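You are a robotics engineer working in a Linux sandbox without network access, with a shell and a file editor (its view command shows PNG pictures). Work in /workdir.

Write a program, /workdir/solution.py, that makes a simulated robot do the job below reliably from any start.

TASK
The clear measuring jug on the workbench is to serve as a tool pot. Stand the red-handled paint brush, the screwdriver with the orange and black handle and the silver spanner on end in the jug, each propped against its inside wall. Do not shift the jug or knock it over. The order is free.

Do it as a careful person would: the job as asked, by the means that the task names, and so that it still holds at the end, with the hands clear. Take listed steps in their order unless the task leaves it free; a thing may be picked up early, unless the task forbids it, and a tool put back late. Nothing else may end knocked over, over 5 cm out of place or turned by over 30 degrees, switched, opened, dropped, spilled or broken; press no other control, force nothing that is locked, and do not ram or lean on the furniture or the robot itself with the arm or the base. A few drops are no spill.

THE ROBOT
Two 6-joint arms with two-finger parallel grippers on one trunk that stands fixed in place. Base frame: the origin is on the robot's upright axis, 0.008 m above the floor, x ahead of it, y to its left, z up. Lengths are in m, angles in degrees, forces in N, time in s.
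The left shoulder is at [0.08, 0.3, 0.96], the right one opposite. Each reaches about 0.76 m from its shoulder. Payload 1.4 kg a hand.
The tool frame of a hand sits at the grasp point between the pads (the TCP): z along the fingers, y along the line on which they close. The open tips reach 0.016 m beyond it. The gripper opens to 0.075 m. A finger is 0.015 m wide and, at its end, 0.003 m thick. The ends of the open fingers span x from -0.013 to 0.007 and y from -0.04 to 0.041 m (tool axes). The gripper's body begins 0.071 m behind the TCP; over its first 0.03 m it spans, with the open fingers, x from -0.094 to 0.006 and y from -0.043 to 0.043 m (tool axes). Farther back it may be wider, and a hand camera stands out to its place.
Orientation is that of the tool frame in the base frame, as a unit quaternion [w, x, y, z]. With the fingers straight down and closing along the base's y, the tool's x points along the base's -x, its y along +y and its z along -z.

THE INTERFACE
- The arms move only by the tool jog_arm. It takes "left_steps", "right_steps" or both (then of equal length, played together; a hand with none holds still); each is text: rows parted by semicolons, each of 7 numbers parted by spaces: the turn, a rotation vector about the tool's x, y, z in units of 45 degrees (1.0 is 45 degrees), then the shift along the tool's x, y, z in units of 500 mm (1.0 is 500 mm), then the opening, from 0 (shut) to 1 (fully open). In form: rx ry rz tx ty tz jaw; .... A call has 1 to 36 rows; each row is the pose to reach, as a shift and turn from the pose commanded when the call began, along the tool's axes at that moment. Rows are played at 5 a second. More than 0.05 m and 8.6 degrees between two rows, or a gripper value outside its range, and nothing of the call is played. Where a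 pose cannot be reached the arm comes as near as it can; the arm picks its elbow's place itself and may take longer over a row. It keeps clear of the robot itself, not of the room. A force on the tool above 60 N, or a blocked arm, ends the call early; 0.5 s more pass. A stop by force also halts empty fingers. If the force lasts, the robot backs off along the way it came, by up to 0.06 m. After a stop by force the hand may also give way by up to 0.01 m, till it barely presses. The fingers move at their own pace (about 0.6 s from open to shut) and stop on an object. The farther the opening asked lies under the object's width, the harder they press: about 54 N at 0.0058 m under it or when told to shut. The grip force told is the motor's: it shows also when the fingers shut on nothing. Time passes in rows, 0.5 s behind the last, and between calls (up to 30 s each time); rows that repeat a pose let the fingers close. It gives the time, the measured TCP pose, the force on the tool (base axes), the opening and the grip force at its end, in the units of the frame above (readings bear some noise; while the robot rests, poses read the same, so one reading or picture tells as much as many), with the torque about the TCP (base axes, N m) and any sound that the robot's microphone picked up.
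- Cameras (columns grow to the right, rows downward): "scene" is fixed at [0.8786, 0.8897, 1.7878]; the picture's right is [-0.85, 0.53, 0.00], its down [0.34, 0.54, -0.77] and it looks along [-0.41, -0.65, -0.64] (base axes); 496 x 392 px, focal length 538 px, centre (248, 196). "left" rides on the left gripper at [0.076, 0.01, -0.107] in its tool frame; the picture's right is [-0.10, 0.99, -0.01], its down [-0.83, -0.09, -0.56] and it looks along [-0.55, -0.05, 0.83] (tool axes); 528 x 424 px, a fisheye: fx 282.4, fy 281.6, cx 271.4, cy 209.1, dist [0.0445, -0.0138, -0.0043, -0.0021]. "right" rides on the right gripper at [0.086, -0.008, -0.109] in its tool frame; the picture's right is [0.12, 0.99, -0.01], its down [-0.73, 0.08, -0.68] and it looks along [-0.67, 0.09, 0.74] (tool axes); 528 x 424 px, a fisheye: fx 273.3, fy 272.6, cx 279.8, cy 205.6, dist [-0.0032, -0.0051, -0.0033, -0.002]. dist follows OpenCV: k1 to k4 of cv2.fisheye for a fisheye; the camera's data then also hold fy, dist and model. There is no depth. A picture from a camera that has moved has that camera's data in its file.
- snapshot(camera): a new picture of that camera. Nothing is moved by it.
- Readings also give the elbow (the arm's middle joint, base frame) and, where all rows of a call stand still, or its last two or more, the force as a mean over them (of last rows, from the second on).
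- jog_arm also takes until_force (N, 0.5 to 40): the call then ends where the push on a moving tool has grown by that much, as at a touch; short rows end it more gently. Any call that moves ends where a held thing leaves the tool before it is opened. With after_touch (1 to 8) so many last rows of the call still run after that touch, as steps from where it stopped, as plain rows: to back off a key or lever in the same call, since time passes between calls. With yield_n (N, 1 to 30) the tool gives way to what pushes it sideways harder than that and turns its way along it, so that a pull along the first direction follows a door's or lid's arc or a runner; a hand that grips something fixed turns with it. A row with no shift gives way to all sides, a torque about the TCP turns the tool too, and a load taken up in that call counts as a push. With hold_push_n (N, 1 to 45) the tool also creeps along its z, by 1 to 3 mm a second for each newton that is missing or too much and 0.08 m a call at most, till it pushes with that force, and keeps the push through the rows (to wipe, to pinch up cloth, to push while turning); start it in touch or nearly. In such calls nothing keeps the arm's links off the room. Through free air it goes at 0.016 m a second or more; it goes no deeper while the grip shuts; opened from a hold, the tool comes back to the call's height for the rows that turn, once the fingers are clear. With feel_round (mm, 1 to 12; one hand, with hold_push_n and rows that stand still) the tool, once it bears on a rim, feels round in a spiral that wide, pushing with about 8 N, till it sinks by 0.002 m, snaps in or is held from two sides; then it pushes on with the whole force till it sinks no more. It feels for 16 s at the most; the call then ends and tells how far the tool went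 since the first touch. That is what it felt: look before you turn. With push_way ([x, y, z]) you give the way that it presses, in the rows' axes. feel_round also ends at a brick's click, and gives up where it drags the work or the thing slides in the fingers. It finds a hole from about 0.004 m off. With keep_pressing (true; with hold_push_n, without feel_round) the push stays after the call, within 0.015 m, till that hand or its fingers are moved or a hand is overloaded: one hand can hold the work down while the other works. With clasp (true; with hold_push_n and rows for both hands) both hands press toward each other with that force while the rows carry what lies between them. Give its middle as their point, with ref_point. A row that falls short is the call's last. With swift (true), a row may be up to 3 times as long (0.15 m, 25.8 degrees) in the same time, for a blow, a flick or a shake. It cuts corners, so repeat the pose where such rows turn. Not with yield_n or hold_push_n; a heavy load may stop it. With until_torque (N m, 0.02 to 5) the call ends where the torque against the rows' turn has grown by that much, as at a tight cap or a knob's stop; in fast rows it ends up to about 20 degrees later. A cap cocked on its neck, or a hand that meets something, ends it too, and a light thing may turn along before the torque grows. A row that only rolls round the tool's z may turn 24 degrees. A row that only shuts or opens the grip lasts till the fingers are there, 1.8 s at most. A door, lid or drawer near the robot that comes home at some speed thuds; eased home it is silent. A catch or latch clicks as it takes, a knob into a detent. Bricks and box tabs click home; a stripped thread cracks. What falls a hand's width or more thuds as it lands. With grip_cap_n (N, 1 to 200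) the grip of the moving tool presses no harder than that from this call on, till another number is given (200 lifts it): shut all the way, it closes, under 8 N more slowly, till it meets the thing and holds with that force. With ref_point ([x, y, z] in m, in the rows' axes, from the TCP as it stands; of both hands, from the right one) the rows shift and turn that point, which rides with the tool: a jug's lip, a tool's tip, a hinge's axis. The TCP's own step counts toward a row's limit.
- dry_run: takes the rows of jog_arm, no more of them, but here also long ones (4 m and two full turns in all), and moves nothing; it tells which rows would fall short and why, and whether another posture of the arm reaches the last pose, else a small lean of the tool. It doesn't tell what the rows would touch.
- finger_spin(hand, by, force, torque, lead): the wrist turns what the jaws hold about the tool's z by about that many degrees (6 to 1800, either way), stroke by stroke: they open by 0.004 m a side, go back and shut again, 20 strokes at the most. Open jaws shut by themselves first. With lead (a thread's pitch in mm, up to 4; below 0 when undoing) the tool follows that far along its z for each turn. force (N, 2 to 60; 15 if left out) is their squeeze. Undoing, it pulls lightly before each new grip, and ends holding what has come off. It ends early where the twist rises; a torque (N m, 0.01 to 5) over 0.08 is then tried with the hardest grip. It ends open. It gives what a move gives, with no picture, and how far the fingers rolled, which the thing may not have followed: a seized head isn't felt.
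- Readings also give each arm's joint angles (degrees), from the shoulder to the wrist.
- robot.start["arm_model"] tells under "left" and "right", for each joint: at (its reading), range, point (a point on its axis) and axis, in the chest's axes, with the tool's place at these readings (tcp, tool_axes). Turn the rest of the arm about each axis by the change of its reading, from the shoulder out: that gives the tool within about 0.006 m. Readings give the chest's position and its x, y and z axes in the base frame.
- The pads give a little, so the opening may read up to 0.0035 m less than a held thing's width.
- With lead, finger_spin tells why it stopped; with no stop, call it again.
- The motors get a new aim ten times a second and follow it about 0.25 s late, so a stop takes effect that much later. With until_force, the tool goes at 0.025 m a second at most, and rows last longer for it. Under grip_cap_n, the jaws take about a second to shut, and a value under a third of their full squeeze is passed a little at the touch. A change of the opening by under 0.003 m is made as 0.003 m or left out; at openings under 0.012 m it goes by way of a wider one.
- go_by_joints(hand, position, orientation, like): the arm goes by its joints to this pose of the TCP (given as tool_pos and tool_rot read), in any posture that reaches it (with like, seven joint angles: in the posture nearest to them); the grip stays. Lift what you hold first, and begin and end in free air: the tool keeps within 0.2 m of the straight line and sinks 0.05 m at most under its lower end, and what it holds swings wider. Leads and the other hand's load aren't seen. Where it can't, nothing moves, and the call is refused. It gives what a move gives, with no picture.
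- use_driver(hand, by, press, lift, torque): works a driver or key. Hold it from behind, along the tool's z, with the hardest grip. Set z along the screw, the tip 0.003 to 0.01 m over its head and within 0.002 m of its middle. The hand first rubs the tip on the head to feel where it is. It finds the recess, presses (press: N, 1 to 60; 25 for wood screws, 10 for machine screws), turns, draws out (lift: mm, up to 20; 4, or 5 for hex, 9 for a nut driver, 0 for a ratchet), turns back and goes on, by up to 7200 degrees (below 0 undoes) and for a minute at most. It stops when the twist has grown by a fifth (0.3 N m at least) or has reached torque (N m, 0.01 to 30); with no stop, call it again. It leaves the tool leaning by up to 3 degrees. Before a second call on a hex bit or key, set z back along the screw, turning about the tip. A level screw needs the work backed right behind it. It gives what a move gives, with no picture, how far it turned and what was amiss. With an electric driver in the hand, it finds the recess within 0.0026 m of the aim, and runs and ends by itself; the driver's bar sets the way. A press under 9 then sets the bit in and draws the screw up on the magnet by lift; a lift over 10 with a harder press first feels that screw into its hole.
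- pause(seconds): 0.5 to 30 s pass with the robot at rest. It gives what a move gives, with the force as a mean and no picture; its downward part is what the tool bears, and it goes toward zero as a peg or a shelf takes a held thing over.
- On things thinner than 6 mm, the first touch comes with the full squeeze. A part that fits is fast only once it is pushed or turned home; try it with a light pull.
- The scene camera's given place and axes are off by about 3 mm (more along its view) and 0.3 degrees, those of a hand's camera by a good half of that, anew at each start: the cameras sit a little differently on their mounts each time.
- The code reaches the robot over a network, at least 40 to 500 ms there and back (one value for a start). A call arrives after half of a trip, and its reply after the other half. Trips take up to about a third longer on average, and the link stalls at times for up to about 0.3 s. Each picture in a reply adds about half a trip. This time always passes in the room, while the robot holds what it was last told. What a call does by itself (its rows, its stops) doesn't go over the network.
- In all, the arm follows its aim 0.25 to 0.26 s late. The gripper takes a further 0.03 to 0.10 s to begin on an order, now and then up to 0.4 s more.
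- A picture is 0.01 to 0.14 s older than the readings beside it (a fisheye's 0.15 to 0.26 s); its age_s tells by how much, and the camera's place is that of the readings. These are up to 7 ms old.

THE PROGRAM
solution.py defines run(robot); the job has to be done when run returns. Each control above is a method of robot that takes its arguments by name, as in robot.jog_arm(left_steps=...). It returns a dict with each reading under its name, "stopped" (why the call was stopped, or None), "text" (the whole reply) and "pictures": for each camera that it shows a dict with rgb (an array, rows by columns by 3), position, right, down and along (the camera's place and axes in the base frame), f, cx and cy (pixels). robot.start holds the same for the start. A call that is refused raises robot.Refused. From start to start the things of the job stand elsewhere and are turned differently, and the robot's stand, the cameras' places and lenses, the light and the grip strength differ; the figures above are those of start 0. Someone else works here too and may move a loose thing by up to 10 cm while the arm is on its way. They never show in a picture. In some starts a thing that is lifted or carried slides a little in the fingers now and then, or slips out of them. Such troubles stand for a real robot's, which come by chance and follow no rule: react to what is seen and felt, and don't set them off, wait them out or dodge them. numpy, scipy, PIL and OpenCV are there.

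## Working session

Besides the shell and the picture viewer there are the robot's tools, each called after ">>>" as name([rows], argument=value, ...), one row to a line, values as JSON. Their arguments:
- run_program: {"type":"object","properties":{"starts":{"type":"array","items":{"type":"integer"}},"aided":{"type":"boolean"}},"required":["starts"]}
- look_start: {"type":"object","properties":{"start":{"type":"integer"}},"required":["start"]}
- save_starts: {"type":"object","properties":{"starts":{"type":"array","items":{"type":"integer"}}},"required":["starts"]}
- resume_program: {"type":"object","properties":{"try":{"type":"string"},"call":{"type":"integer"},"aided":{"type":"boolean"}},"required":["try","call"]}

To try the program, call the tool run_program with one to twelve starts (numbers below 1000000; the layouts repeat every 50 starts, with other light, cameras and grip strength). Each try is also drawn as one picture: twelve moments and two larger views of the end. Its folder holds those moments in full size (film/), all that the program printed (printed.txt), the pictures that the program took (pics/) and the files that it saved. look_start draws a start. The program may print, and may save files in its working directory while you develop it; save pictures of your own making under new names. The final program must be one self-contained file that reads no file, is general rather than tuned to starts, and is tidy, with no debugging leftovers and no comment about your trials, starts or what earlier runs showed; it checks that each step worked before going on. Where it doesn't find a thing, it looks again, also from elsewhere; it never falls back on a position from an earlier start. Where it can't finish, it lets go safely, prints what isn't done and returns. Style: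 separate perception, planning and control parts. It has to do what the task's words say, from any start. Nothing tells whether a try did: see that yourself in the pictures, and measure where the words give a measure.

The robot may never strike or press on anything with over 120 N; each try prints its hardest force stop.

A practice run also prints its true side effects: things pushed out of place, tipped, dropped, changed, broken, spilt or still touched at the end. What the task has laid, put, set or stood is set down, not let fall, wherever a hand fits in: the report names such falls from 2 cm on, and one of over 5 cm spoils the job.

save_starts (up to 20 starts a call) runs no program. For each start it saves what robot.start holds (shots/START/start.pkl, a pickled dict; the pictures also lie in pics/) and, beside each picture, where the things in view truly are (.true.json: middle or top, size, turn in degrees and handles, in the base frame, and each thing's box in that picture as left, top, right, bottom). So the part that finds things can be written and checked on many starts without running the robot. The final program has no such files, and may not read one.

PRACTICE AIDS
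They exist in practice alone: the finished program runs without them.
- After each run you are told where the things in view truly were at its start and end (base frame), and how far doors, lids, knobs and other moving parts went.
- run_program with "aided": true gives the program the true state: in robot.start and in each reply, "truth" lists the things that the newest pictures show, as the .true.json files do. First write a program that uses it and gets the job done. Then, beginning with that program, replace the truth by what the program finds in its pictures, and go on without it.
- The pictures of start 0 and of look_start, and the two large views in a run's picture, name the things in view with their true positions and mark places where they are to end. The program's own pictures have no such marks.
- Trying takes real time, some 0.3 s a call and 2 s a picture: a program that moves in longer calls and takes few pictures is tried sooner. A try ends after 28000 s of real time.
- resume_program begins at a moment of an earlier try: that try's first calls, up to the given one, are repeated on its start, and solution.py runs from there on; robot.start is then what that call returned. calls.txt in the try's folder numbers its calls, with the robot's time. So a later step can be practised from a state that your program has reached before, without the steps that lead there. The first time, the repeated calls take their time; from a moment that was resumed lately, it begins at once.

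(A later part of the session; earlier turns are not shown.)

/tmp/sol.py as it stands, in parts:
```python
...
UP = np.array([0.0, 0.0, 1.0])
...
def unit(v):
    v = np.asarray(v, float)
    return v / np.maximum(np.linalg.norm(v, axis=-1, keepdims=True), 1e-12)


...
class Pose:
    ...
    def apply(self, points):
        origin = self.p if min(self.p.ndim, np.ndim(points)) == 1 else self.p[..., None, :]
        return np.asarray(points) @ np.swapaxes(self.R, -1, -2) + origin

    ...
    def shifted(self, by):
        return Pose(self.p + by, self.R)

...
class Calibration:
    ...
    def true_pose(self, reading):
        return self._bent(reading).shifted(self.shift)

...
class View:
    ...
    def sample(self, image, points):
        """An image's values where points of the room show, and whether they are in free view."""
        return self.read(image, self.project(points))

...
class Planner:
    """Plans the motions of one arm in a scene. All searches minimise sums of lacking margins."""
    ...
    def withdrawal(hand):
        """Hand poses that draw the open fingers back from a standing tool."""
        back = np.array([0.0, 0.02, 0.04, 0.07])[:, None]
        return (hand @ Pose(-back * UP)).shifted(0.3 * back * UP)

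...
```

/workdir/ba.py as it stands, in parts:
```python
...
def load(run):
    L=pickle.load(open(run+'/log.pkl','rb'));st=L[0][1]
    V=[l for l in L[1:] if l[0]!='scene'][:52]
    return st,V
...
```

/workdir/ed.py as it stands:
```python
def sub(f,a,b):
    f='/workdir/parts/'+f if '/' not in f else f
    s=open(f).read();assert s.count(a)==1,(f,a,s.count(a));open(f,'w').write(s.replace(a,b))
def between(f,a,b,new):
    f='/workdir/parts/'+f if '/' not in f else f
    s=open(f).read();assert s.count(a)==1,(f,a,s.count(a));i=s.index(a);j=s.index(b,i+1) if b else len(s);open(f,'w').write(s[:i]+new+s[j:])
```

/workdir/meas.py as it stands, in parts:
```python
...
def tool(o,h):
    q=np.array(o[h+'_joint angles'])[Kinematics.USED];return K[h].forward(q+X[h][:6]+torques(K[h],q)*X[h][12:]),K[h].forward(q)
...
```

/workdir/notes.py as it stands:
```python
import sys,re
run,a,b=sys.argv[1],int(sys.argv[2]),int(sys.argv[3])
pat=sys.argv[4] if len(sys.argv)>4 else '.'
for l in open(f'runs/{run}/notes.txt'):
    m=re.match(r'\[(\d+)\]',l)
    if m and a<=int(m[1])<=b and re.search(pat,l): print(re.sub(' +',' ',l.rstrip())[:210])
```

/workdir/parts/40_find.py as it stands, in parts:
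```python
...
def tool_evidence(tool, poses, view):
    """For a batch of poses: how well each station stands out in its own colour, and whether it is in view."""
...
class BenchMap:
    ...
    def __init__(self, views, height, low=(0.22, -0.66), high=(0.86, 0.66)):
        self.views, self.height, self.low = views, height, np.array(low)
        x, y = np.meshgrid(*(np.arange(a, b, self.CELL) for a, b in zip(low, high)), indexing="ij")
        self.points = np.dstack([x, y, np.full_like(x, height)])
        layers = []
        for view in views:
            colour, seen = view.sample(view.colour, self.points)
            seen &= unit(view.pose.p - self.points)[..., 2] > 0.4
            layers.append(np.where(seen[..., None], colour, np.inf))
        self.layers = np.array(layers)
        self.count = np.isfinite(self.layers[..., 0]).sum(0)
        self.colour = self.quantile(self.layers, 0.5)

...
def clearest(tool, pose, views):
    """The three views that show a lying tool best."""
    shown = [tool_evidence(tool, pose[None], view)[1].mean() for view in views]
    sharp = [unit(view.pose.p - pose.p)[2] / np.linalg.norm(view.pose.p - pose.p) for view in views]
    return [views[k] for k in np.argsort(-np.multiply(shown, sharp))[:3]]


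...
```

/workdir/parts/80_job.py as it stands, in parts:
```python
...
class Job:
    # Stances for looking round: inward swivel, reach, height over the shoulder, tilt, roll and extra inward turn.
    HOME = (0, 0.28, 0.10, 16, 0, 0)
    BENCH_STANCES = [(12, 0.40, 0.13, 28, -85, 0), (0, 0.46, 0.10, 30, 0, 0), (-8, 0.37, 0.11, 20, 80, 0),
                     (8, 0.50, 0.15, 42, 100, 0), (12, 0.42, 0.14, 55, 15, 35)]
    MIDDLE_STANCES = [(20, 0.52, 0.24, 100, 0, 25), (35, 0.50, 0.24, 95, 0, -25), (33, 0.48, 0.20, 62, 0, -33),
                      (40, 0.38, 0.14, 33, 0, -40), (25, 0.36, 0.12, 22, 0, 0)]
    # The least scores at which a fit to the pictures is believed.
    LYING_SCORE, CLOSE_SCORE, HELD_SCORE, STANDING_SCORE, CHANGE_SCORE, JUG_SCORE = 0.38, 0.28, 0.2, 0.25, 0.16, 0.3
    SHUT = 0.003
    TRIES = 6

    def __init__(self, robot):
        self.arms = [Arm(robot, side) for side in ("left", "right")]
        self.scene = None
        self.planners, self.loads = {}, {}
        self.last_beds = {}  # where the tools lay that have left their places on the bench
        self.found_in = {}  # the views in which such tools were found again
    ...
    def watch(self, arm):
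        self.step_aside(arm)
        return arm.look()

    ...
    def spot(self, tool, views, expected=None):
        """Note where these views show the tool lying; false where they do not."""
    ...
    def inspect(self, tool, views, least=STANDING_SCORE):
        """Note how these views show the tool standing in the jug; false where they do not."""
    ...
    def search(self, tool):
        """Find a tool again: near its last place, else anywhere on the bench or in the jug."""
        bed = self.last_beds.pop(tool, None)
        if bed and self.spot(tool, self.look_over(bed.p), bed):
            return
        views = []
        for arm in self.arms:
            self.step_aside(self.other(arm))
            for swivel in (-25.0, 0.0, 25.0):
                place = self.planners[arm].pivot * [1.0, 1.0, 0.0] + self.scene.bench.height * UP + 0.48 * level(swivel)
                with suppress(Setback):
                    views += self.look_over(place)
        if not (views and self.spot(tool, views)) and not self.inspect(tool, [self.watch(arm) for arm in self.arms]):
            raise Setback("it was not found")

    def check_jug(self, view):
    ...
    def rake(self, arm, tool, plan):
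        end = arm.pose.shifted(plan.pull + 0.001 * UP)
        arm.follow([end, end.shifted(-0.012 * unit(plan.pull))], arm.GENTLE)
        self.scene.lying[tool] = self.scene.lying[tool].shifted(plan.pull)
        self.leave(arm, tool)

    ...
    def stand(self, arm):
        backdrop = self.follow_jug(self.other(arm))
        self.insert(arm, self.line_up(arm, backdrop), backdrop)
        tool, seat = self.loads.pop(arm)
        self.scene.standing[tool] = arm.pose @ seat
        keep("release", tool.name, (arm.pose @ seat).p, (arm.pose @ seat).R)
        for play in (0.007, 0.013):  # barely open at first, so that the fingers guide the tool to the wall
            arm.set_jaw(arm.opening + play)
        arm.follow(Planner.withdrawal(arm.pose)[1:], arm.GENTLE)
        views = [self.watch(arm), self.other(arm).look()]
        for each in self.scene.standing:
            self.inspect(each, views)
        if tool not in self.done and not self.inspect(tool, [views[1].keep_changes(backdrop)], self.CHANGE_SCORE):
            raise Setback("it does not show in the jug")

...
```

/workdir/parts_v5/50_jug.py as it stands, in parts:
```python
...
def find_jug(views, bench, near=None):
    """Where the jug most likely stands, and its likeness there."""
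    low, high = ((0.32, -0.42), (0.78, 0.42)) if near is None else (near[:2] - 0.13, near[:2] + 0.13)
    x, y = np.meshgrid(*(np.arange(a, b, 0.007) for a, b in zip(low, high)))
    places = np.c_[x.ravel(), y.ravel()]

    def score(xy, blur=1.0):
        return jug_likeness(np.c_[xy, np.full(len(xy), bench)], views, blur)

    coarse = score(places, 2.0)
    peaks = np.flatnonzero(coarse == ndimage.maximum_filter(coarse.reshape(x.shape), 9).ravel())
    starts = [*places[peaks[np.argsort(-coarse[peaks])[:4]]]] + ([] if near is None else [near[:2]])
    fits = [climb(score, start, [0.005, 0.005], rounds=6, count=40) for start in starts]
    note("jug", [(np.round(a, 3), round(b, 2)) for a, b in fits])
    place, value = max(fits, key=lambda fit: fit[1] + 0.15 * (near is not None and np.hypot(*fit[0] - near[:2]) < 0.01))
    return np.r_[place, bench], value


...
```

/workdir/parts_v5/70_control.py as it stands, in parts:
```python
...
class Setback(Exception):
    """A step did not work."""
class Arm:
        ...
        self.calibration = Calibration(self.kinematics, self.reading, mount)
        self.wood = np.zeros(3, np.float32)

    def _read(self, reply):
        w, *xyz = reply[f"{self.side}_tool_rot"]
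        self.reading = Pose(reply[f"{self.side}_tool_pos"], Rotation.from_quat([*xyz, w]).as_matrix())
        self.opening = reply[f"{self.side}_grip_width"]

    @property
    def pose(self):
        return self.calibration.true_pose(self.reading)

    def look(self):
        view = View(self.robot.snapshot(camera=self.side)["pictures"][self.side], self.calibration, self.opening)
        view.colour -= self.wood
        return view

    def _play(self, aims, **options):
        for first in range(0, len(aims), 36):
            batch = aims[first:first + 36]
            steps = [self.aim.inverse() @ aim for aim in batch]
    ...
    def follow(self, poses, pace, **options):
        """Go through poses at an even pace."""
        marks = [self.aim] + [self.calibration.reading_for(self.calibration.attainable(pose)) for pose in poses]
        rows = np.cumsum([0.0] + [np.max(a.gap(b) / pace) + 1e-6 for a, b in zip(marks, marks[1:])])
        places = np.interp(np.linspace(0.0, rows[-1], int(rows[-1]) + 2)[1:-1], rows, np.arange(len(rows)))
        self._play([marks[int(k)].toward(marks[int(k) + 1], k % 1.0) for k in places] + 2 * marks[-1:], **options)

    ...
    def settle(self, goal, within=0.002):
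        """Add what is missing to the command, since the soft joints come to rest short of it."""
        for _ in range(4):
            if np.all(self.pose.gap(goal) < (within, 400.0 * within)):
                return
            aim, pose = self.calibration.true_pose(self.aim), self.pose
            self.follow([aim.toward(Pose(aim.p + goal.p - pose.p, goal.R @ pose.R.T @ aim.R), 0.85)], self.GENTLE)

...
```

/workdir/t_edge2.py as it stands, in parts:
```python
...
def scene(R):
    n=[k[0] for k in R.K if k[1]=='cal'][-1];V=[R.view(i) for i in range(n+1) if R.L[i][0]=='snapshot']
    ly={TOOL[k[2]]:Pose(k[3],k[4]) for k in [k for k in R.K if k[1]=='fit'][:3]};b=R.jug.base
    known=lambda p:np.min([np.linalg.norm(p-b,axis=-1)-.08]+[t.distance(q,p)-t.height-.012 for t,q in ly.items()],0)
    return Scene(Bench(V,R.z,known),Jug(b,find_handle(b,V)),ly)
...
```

```bash
cd /workdir && python notes.py 020_start121 276 293 | cut -c1-150; python notes.py 020_start100 248 252 | cut -c1-330; python - <<'E'
from show import *
L=pickle.load(open('runs/020_start100/log.pkl','rb'))
print(L[250][2]['text'][:900])
E
sed -n 52,250p parts/30_view.py
```

```text
[276] jug [(array([0.544, 0.131]), 0.46), (array([0.649, 0.264]), 0.21), (array([0.649, 0.186]), 0.16), (array([0.556, 0.052]), 0.03), (array([0.544, 
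[276] jug moved [-0.3 -1.7 0. ] 0.46
[276] plan left Take 3.54
[276] plan right Take 524.7
[276] plan left Shift 1.34
[276] plan right Shift 93.38
[276] plan left Rake 0.37
[276] plan right Rake 42.22
[276] route [-4. -2. 0. -1. 1. 0. 2. -0. 1. -1. -0. -0.] (array([0.0456]), array([0.0003]))
[277] left 8 [0.6485 0.2814 0.9383] lag [ 1.2 -2.1 -6.5] F [-8.1, 0.8, -2.2] w 0.0697
[278] sight spanner 0.78 [-2. -0.3] 0.0
[279] left 7 [0.6606 0.2816 0.8964] lag [ 2.8 -1. -3.5] F [-5.9, 0.3, -1.1] w 0.0697
[280] left 3 [0.6649 0.2803 0.8938] lag [ -1.3 0.3 -10.1] F [7.6, -0.4, 2.8] w 0.0697
[281] left 3 [0.6606 0.2801 0.879 ] lag [ 1.7 0.9 -5.4] F [-14.4, 0.8, -2.0] w 0.0697
[282] left 2 [0.6628 0.2816 0.8806] lag [ 1.8 -0.1 -4.6] F [-7.4, 0.2, -0.2] w 0.0697
[283] left 1 [0.6653 0.2818 0.881 ] lag [ -0.6 -0.3 -10.1] F [3.2, 0.2, 1.8] w 0.0697
[284] left 1 [0.6629 0.2822 0.8743] lag [ 1.6 -0.7 -6.3] F [2.5, -0.9, 0.9] w 0.0697
[285] left 1 [0.6637 0.2816 0.8737] lag [ 0.8 -0.1 -8.7] F [-3.1, 0.1, 1.8] w 0.0697
[286] left 1 [0.6645 0.2819 0.8707] lag [ 0. -0.4 -8.7] F [-2.0, 0.2, 0.8] w 0.0697
[287] left 1 [0.6662 0.2817 0.8701] lag [ -1.8 -0.2 -11.2] F [2.7, 0.6, 4.5] w 0.0697
[288] left 1 [0.6662 0.2815 0.8693] lag [ -1.8 0. -13.4] F [-7.1, 0.0, 2.6] w 0.0697
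[289] left 1 [0.6662 0.2815 0.8696] lag [ -1.8 0. -10.7] F [-5.9, 0.3, 1.6] w 0.0697
[289] touch [ 9.2 2.5 1.8 -1.2 -1.7 -2.6] off [-1. 0.7 3.5]
[290] left 9 [0.6343 0.2795 0.8748] lag [-0.9 -1.2 -4.3] F [-9.2, 1.2, -0.3] w 0.0697
[291] left 10 [0.6319 0.28 0.9247] lag [ 2.2 -0.3 10.3] F [-0.3, 0.0, -2.3] w 0.0697
[291] route [-5. -1. -2. -0. 1. -1. -1. 0. 2. 1. 1. -0.] (array([0.0389]), array([0.0072]))
[292] left 7 [0.5357 0.2731 1.0274] lag [ 0.6 -2. 7.7] F [7.2, -0.8, 1.7] w 0.0023
[293] route [0. 0. 0. 0. 0. 0. 0. 0. 0. 0. 0. 0.] (array([0.0653]), array([0.]))
[248] left 3 [0.4621 0.0981 1.0104] lag [-0.3 1.2 -2.3] F [0.1, -1.3, 1.2] w 0.0249
[249] left 3 [0.462 0.098 1.0104] lag [-0.2 1.3 -2.3] F [-1.8, 0.4, 1.3] w 0.038
[250] left 10 [0.446 0.1384 1.0166] lag [-11.2 23.2 3.5] F [2.3, -1.0, -1.2] w 0.038 row 7 (row 7: joint 4 at its end (1 is at the shoulder); short by 0.009 m and 1.0 degrees)
[251] SETBACK spanner the left arm was stopped (out of reach)
[251] route [ -9. -20. 17. 10. -14. 3. 3. 2. 1. -6. -5. -2.] (array([0.0375]), array([0.0385]))
[252] left 17 [0.461 0.2688 1.0513] lag [ 1.4 0.3 -2.4] F [-2.7, 0.9, -1.7] w 0.0039
time: 423.2
left_tool_pos: [0.4514, 0.1324, 1.0214]
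left_tool_rot: [0.647, 0.346, 0.544, -0.407]
left_ft_force: [2.3, -1.0, -1.2]
left_moment: [0.0, 0.0, 0.01]
left_grip_width: 0.038
left_grip_force: 0.0
left_joint angles: [2.3, 17.1, 0.0, 139.8, -87.4, 29.2, 17.8]
left_elbow: [0.158, 0.2961, 1.2121]
left hand out of reach, approached as far as the arm can: row 7 (row 7: joint 4 at its end (1 is at the shoulder); short by 0.009 m and 1.0 degrees)
right_tool_pos: [0.3968, -0.1185, 1.098]
right_tool_rot: [0.123, 0.285, 0.788, 0.532]
right_ft_force: [-0.3, -0.1, -0.8]
right_moment: [-0.01, 0.0, -0.01]
right_grip_width: 0.0024
right_grip_force: 0.0
right_joint angles: [5.6, -8.8, 0.0, 116.5, 17.8, 44.2, 69.9]
right_elbow: [0.0398, -0.302, 1.2209]
left joints allow a turn about the tool's z of: [30.0, -40.0]
chest position: [-0.0001, -0.0003, 0.9601]
chest axes: [[1.0, 0.0, 0.0], [0.0, 1.0, 0
        poses = Pose(pose.p, turn(*np.outer(level(azimuth_of(outward) - 90.0), leans)) @ pose.R)
        slack, spare = self.margins(poses)
        best = np.argmax(np.minimum(np.minimum(slack, 1000.0 * spare), 2.0) - 0.5 * leans)
        return poses[best].shifted(min(spare[best] - 0.002, 0.0) * unit(outward))


def camera_pose(picture):
    axes = np.transpose([picture["right"], picture["down"], picture["along"]])
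    return Pose(picture["position"], Rotation.from_matrix(axes).as_matrix())


class View:
    """One picture with its lens and pose. Colours are log brightness, log red/green and log green/blue."""

    def __init__(self, picture, calibration=None, opening=FULL_OPENING):
        self.rgb = np.ascontiguousarray(picture["rgb"], np.uint8)
        self.focal = np.array([picture["f"], picture.get("fy", picture["f"])])
        self.centre = np.array([picture["cx"], picture["cy"]]) - 0.5
        self.bend = np.r_[picture["dist"][::-1], 1.0] if picture.get("model") == "fisheye" else None
        self.pose = camera_pose(picture)
        self.calibration = calibration
        log = np.log(cv2.GaussianBlur(self.rgb.astype(np.float32), (0, 0), 0.7) + 8.0)
        self.colour = np.dstack([log.mean(2), log[..., 0] - log[..., 1], log[..., 1] - log[..., 2]])
        self.free = np.ones(self.rgb.shape[:2], np.float32)
        if calibration:
            self.reading = self.pose @ calibration.given_mount.inverse()
            self.relocate()
            self._mask_own_hand(opening)

    def relocate(self):
        """Take over the arm's present calibration."""
        self.hand = self.calibration.true_pose(self.reading)
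        self.pose = self.hand @ self.calibration.mount

    def _mask_own_hand(self, opening):
        rows, cols = np.indices(self.free.shape)
        rim = np.hypot(cols - self.centre[0], rows - self.centre[1]) > 0.85 * self.focal[0]
        hidden = cv2.morphologyEx((rim & (self.rgb.max(2) < 12)).astype(np.uint8), cv2.MORPH_OPEN, np.ones((7, 7)))
        solids = [[(x, y, z) for x in (-0.094, FINGER_FRONT) for y in (-0.045, 0.0, 0.045) for z in (-0.064, -0.14)]]
        for side in (-1, 1):
            for pair in zip(FINGER_SECTIONS, FINGER_SECTIONS[1:]):
                solids.append([(x, side * (opening / 2 + y), z) for z, back, thick in pair
                               for x in (back, FINGER_FRONT) for y in (0.0, thick)])
        for solid in solids:
            cv2.fillConvexPoly(hidden, cv2.convexHull(self.project(self.hand.apply(solid)).astype(np.int32)), 1)
        self.free[cv2.dilate(hidden, cv2.getStructuringElement(cv2.MORPH_ELLIPSE, (17, 17))) > 0] = 0.0

    def project(self, points):
        x, y, z = np.moveaxis(self.pose.local(points), -1, 0)
        if self.bend is None:
            scale = 1.0 / np.maximum(z, 1e-3)
        else:
            radius = np.hypot(x, y) + 1e-9
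            angle = np.minimum(np.arctan2(radius, z), 1.4)
            scale = np.where(angle < 1.25, angle * np.polyval(self.bend, angle * angle), 2.0) / radius
        return np.stack([x * scale, y * scale], -1) * self.focal + self.centre

    def rays(self, pixels):
        """Unit rays in the camera's axes."""
        xy = (np.asarray(pixels, float) - self.centre) / self.focal
        radius = np.linalg.norm(xy, axis=-1, keepdims=True) + 1e-9
        if self.bend is None:
            angle = np.arctan(radius)
        else:
            table = np.linspace(0.0, 1.25, 500)
            angle = np.interp(radius, table * np.polyval(self.bend, table * table), table)
        return np.concatenate([xy * np.sin(angle) / radius, np.cos(angle)], -1)

    def sample(self, image, points):
        """An image's values where points of the room show, and whether they are in free view."""
        return self.read(image, self.project(points))

    def read(self, image, pixels):
        shape = pixels.shape[:-1]
        pixels = pixels.reshape(-1, 2).astype(np.float32)
        count = len(pixels)
        pixels = np.resize(pixels, (-(-count // 256), 256, 2))
        values, seen = (cv2.remap(layer, pixels, None, cv2.INTER_LINEAR) for layer in (image, self.free))
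        values = values.reshape(-1, *image.shape[2:])[:count].reshape(shape + image.shape[2:])
        return values, seen.ravel()[:count].reshape(shape) > 0.99

    @cached_property
    def hues(self):
        return hues_of(self.colour)

    @cached_property
    def edges(self):
        """Cosine and sine of twice the direction of the edge at each pixel, scaled by how clear it is."""
        down, right = np.gradient(self.colour * np.float32([1.0, 1.5, 1.5]), axis=(0, 1))
        xx, yy, xy = (cv2.GaussianBlur(np.sum(a * b, 2), (0, 0), 0.5)
                      for a, b in ((right, right), (down, down), (right, down)))
        power = xx + yy
        scale = 0.5 * power + cv2.GaussianBlur(power, (0, 0), 3.0) + 2.0 * np.median(power)
        return np.dstack([yy - xx, -2.0 * xy]) / scale[..., None]

    def crispness(self, strokes):
        """How well sets of strokes, each given by its two ends in the room, lie on edges of the picture."""
        ends = self.project(strokes)
        edges, seen = self.read(self.edges, ends.mean(-2))
        x, y = np.moveaxis(unit(ends[..., 1, :] - ends[..., 0, :]), -1, 0)
        return np.mean(seen * (edges[..., 0] * (x * x - y * y) + edges[..., 1] * 2.0 * x * y - 0.1), -1)

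    def keep_changes(self, earlier):
        """Damp what an earlier picture from the same place already showed."""
        change = self.colour - earlier.colour
        change -= np.median(change[self.free > 0], 0)
        size = np.linalg.norm(cv2.GaussianBlur(change, (0, 0), 0.8) * [1.0, 2.5, 2.5], axis=-1)
        fresh = ramp(size, 0.05, 0.25).astype(np.float32)
        self.hues = self.hues * fresh[..., None]
        self.edges = self.edges * cv2.dilate(fresh, np.ones((5, 5)))[..., None]
        return self

    @cached_property
    def features(self):
        grey = cv2.cvtColor(self.rgb, cv2.COLOR_RGB2GRAY)
        mask = cv2.erode(self.free.astype(np.uint8), np.ones((9, 9)))
        points, marks = cv2.SIFT_create(1500, contrastThreshold=0.01).detectAndCompute(grey, mask)
        if marks is None:
            return np.zeros((0, 3)), np.zeros((0, 128))
        return self.rays(np.array([point.pt for point in points]) - 0.25), unit(np.sqrt(marks)).astype(np.float32)


def match_views(first, second):
    """Pairs of rays that show the same spot in two views."""
    (rays_a, marks_a), (rays_b, marks_b) = first.features, second.features
    none = np.zeros((0, 3)), np.zeros((0, 3))
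    if min(len(rays_a), len(rays_b)) < 12 or np.linalg.norm(first.pose.p - second.pose.p) < 0.03:
        return none
    distance = np.sqrt(np.maximum(2.0 - 2.0 * marks_a @ marks_b.T, 0.0))
    nearest, runner_up = np.partition(distance, 1, axis=1)[:, :2].T
    partner = distance.argmin(1)
    good = (nearest < 0.8 * runner_up) & (distance.argmin(0)[partner] == np.arange(len(partner)))
    a, b = rays_a[good], rays_b[partner[good]]
    if len(a) < 12:
        return none
    fits = cv2.findEssentialMat(a[:, :2] / a[:, 2:], b[:, :2] / b[:, 2:], np.eye(3), cv2.RANSAC, 0.999, 0.007)[1]
    if fits is None or np.count_nonzero(fits) < 12:
        return none
    return a[fits.ravel() > 0], b[fits.ravel() > 0]


def calibrate(views, calibrations):
    """Fit the arms' calibrations so that the views agree and the bench top is level. Gives the top's height."""
    pairs = [(i, j, *match_views(views[i], views[j])) for i in range(len(views)) for j in range(i)]
    first, second = (np.concatenate([np.full(len(pair[2]), pair[k]) for pair in pairs]) for k in (0, 1))
    rays_a, rays_b = (np.concatenate([pair[k] for pair in pairs]) for k in (2, 3))
    crossing = np.array([views[i].calibration is not views[j].calibration for i, j in zip(first, second)])
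    if len(first) < 100:
        return None
    spread = np.concatenate([calibration.SPREAD for calibration in calibrations])
    pixel = 1.0 / views[0].focal[0]
    readings = Pose([view.reading.p for view in views], [view.reading.R for view in views])

    def triangulate(x):
        """Miss of each ray pair in pixels, its meeting point, and pixels per metre of that point's height."""
        p, R = np.empty_like(readings.p), np.empty_like(readings.R)
        for calibration, values in zip(calibrations, x[:-1].reshape(len(calibrations), -1)):
            calibration.adopt(values)
            own = [view.calibration is calibration for view in views]
            cameras = calibration.true_pose(readings[own]) @ calibration.mount
            p[own], R[own] = cameras.p, cameras.R
        a, b = np.einsum("nij,nj->ni", R[first], rays_a), np.einsum("nij,nj->ni", R[second], rays_b)
        base, normal = p[second] - p[first], np.cross(a, b)
        off_a, off_b = np.cross(base, a), np.cross(base, b)
        miss = np.sum(off_a * b, 1) / np.sqrt(np.sum(off_a ** 2 + off_b ** 2, 1)) / pixel
        sine = np.linalg.norm(normal, axis=1) + 1e-6
        far_a, far_b = np.sum(off_b * normal, 1) / sine ** 2, np.sum(off_a * normal, 1) / sine ** 2
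        point = (p[first] + far_a[:, None] * a + p[second] + far_b[:, None] * b) / 2
        gain = sine / (np.hypot(far_a * b[:, 2], far_b * a[:, 2]) + 0.02) / pixel
        return miss, point, gain

    def solve(x, flat, scales):
        def residuals(y):
            miss, point, gain = triangulate(y)
            return np.r_[miss, ((point[:, 2] - 0.001 * y[-1]) * gain)[flat]]

        prior = np.r_[(2.0 / spread) ** 2, 1e-9]
        for scale in scales:
            r = residuals(x)
            J = np.transpose([(residuals(x + step) - r) / 1e-3 for step in 1e-3 * np.eye(len(x))])
            weight = 1.0 / (1.0 + (r / scale) ** 2) ** 2
            x = x - np.linalg.solve(J.T @ (J * weight[:, None]) + np.diag(prior), J.T @ (weight * r) + prior * x)
        return x

    x = solve(np.zeros(len(spread) + 1), [], (30, 15, 8, 4, 2, 1.5, 1.5))
    for band, scales in ((0.012, (6, 3, 2)), (0.006, (1.5, 1.2, 1.2))):
        miss, point, gain = triangulate(x)
        sharp = (np.abs(miss) < 2.0) & (gain > 100.0) & (point[:, 2] < readings.p[:, 2].min())
        heights = np.sort(point[sharp, 2])
        if len(heights) < 30:
            return None
        crowd = np.searchsorted(heights, heights + 0.003) - np.searchsorted(heights, heights - 0.003)
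        x[-1] = 1000.0 * heights[crowd.argmax()]
        x = solve(x, sharp & (np.abs(point[:, 2] - 0.001 * x[-1]) < band), scales)
    shared = np.count_nonzero(crossing & (np.abs(triangulate(x)[0]) < 2.0))
    note("calibrate", len(first), crossing.sum(), shared)
    for view in views:
        view.relocate()
    return 0.001 * x[-1] if shared >= 40 else None
```

```bash
cd /workdir && python - <<'E'
from ed import *
sub('parts/50_jug.py','''    coarse = score(places, 2.0)
''','''    coarse = np.concatenate([score(part, 2.0) for part in np.array_split(places, 1 + len(places) // 500)])
''')
f='parts/70_control.py'
sub(f,'''    def look(self):''','''    @property
    def command(self):
        return self.calibration.true_pose(self.aim)

    def look(self):''')
sub(f,'''aim, pose = self.calibration.true_pose(self.aim), self.pose''','''aim, pose = self.command, self.pose''')
f='parts/80_job.py'
sub(f,'''        end = arm.pose.shifted(plan.pull + 0.001 * UP)
        arm.follow([end, end.shifted(-0.012 * unit(plan.pull))], arm.GENTLE)
''','''        end = arm.command.shifted(plan.pull + 0.003 * UP)
        arm.follow([end, end.shifted(0.006 * UP - 0.012 * unit(plan.pull))], arm.GENTLE)
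''')
sub(f,'''        if not (views and self.spot(tool, views)) and not self.inspect(tool, [self.watch(arm) for arm in self.arms]):
            raise Setback("it was not found")
''','''        if views and self.spot(tool, views):
            return
        least = self.RELEASED_SCORE if tool in self.scene.standing else self.STANDING_SCORE
        if not self.inspect(tool, [self.watch(arm) for arm in self.arms], least):
            raise Setback("it was not found")
''')
sub(f,'''    LYING_SCORE, CLOSE_SCORE, HELD_SCORE, STANDING_SCORE, CHANGE_SCORE, JUG_SCORE = 0.38, 0.28, 0.2, 0.25, 0.16, 0.3
''','''    JUG_SCORE, LYING_SCORE, CLOSE_SCORE, HELD_SCORE, STANDING_SCORE = 0.3, 0.38, 0.28, 0.2, 0.25
    RELEASED_SCORE = 0.16  # for a tool that has been let go inside the jug
''')
sub(f,'self.CHANGE_SCORE','self.RELEASED_SCORE')
sub(f,'''        arm.follow(Planner.withdrawal(arm.pose)[1:], arm.GENTLE)
''','''        with suppress(Setback):  # a withdrawal that a joint's end cuts short has still freed the fingers
            arm.follow(Planner.withdrawal(arm.pose)[1:], arm.GENTLE)
''')
E
./build.sh; OMP_NUM_THREADS=1 python t_mem.py | tail -7;  OMP_NUM_THREADS=1 python t_fin.py '020_start1[0-3][0-46-9]'; python tl.py '020_start121' 'SETBACK|find sp' | awk '$1>360' | cut -c1-70
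```

```text
1730 solution.py
wood peak 297 now 228 cpu 17.7
jug [0.43  0.062 0.862] 0.61 peak 297 now 290 cpu 24.5
screwdriver 0.72 peak 390 now 355 cpu 25.7
paint brush 0.98 peak 468 now 366 cpu 27.0
spanner 0.76 peak 468 now 366 cpu 28.3
bench peak 468 now 355 cpu 28.8
handle peak 468 now 355 cpu 28.8
020_100 sc f(-6,-2) g35@8 L17 > f(-6,-4) g38@8 L18 > f(-6,-2) g38@7 L18 | pa L12 > f(1,-11) g49@-107 L16 | sp L12 > f(-13,13) g54@118 L15
020_102 sc f(0,-10) g33@5 L14 > f(-51,-17) g37@14 L34 > f(-51,-17) g37@14 L34 | pa L10 > f(4,-16) g51@-91 L14 | sp L12 > f(-16,10) g55@132 L15
020_103 sc f(0,4) g32@-19 L14 > f(0,5) g37@-15 L16 > f(0,5) g37@-15 L16 | pa L14 > f(-1,-4) g48@-122 L18 | sp L0 > f(-16,15) g59@118 L15
020_111 sc f(-8,-7) g31@5 L16 > f(-7,-7) g37@9 L18 > f(-7,-7) g37@9 L18 | pa L10 > f(-5,-16) g49@-112 L13 | sp L15 > f(-10,11) g58@121 L18
020_118 sc f(-8,-1) g30@7 L16 > f(-57,-5) g38@19 L35 > f(-55,-5) g38@19 L34 | pa L8 > f(-4,-20) g49@-99 L12 | sp L12 > f(-10,19) g59@120 L15
020_119 sc f(-4,0) g37@10 L17 > f(-53,-8) g46@12 L37 > f(-53,-10) g48@5 L37 | pa L10 > f(6,-16) g50@-91 L14 | sp L12 > f(-20,14) g53@135 L12
020_121 sc f(6,4) g37@-1 L12 > f(3,4) g39@-8 L15 > f(-31,26) g36@-32 L28 | pa L16 > f(3,0) g48@-114 L19 | sp L12 > f(-20,7) g58@150 L15
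020_127 sc f(4,-8) g32@3 L12 > f(-7,-9) g42@13 L20 > f(-6,-8) g42@10 L20 | pa L11 > f(-4,-15) g49@-110 L14 | sp L15 > f(-10,11) g52@122 L15
020_133 sc f(8,8) g34@10 L10 > f(-36,-3) g37@18 L27 > f(-36,-3) g37@18 L27 | pa L9 > f(1,-16) g56@-100 L17 | sp L12 > f(-17,17) g54@123 L12
020_139 sc f(-10,-2) g31@5 L17 > f(-14,-3) g38@7 L21 > f(-14,-3) g38@7 L21 | pa L11 > f(0,-17) g49@-105 L14 | sp L15 > f(-9,9) g57@127 L18
== runs/020_start121
365 SETBACK spanner it could not be taken up
369 find spanner [0.6158 0.2773 0.8593] -87.0 [ 0.69 0.55 0.06 0.01 0.
389 find spanner [0.616 0.277 0.8593] -86.5 [ 0.71 0.56 0.06 0.03 0.05
407 find spanner [0.6161 0.2754 0.8593] -86.9 [ 0.73 0.57 -0.04 -0.04 
426 find spanner [0.6161 0.2758 0.8593] -86.9 [ 0.7 0.57 -0.04 -0.03 0
445 find spanner [0.6161 0.2759 0.8593] -87.2 [ 0.72 0.59 0.02 0.03 -0
464 find spanner [0.6161 0.2766 0.8593] -87.0 [ 0.72 0.58 -0.04 -0.04 
482 find spanner [0.6161 0.2761 0.8593] -86.9 [ 0.74 0.58 0.01 0.02 -0
501 find spanner [0.6161 0.2762 0.8593] -87.1 [ 0.72 0.57 -0.03 -0.02 
521 SETBACK spanner it could not be taken up
525 find spanner [0.6157 0.2762 0.8593] -86.9 [ 0.74 0.58 -0.05 -0.05 
545 find spanner [0.6112 0.2778 0.8593] -88.0 [ 0.72 0.58 0.08 0.03 0.
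565 find spanner [0.591 0.2761 0.8593] -88.7 [ 0.77 0.58 0.03 0.06 0.0
582 SETBACK spanner the left arm was stopped (stopped in row 7 (left h
586 find spanner [0.5342 0.368 0.8593] -82.4 [ 0.58 0.36 0.18 0.2 0.21
634 release spanner foot over floor -4, centre err [ 5. -3.  1.]
```

```bash
cd /workdir && python - <<'E'
from ed import *
f='parts/40_find.py'
sub(f,'''    shown = [tool_evidence(tool, pose[None], view)[1].mean() for view in views]
''','''    shown = [view.sample(view.free, pose.apply(tool.balls[:, :3]))[1].mean() for view in views]
''')
sub(f,'''        layers = []
        for view in views:
            colour, seen = view.sample(view.colour, self.points)
            seen &= unit(view.pose.p - self.points)[..., 2] > 0.4
            layers.append(np.where(seen[..., None], colour, np.inf))
        self.layers = np.array(layers)
''','''        self.layers = np.full((len(views), *self.points.shape), np.inf, np.float32)
        for view, layer in zip(views, self.layers):
            colour, seen = view.sample(view.colour, self.points)
            seen &= unit(view.pose.p - self.points)[..., 2] > 0.4
            layer[seen] = colour[seen]
''')
E
./build.sh; OMP_NUM_THREADS=1 python t_mem.py | tail -7; grep -n "self.views" parts/*.py; rm -rf runs/00[1-9]*/pics runs/00[1-9]*/film
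```

```text
1729 solution.py
wood peak 264 now 211 cpu 17.6
jug [0.43  0.062 0.862] 0.61 peak 271 now 271 cpu 24.6
screwdriver 0.72 peak 347 now 304 cpu 25.8
paint brush 0.98 peak 382 now 317 cpu 27.1
spanner 0.76 peak 388 now 321 cpu 28.3
bench peak 392 now 341 cpu 28.8
handle peak 392 now 341 cpu 28.8
parts/40_find.py:51:        self.views, self.height, self.low = views, height, np.array(low)
```

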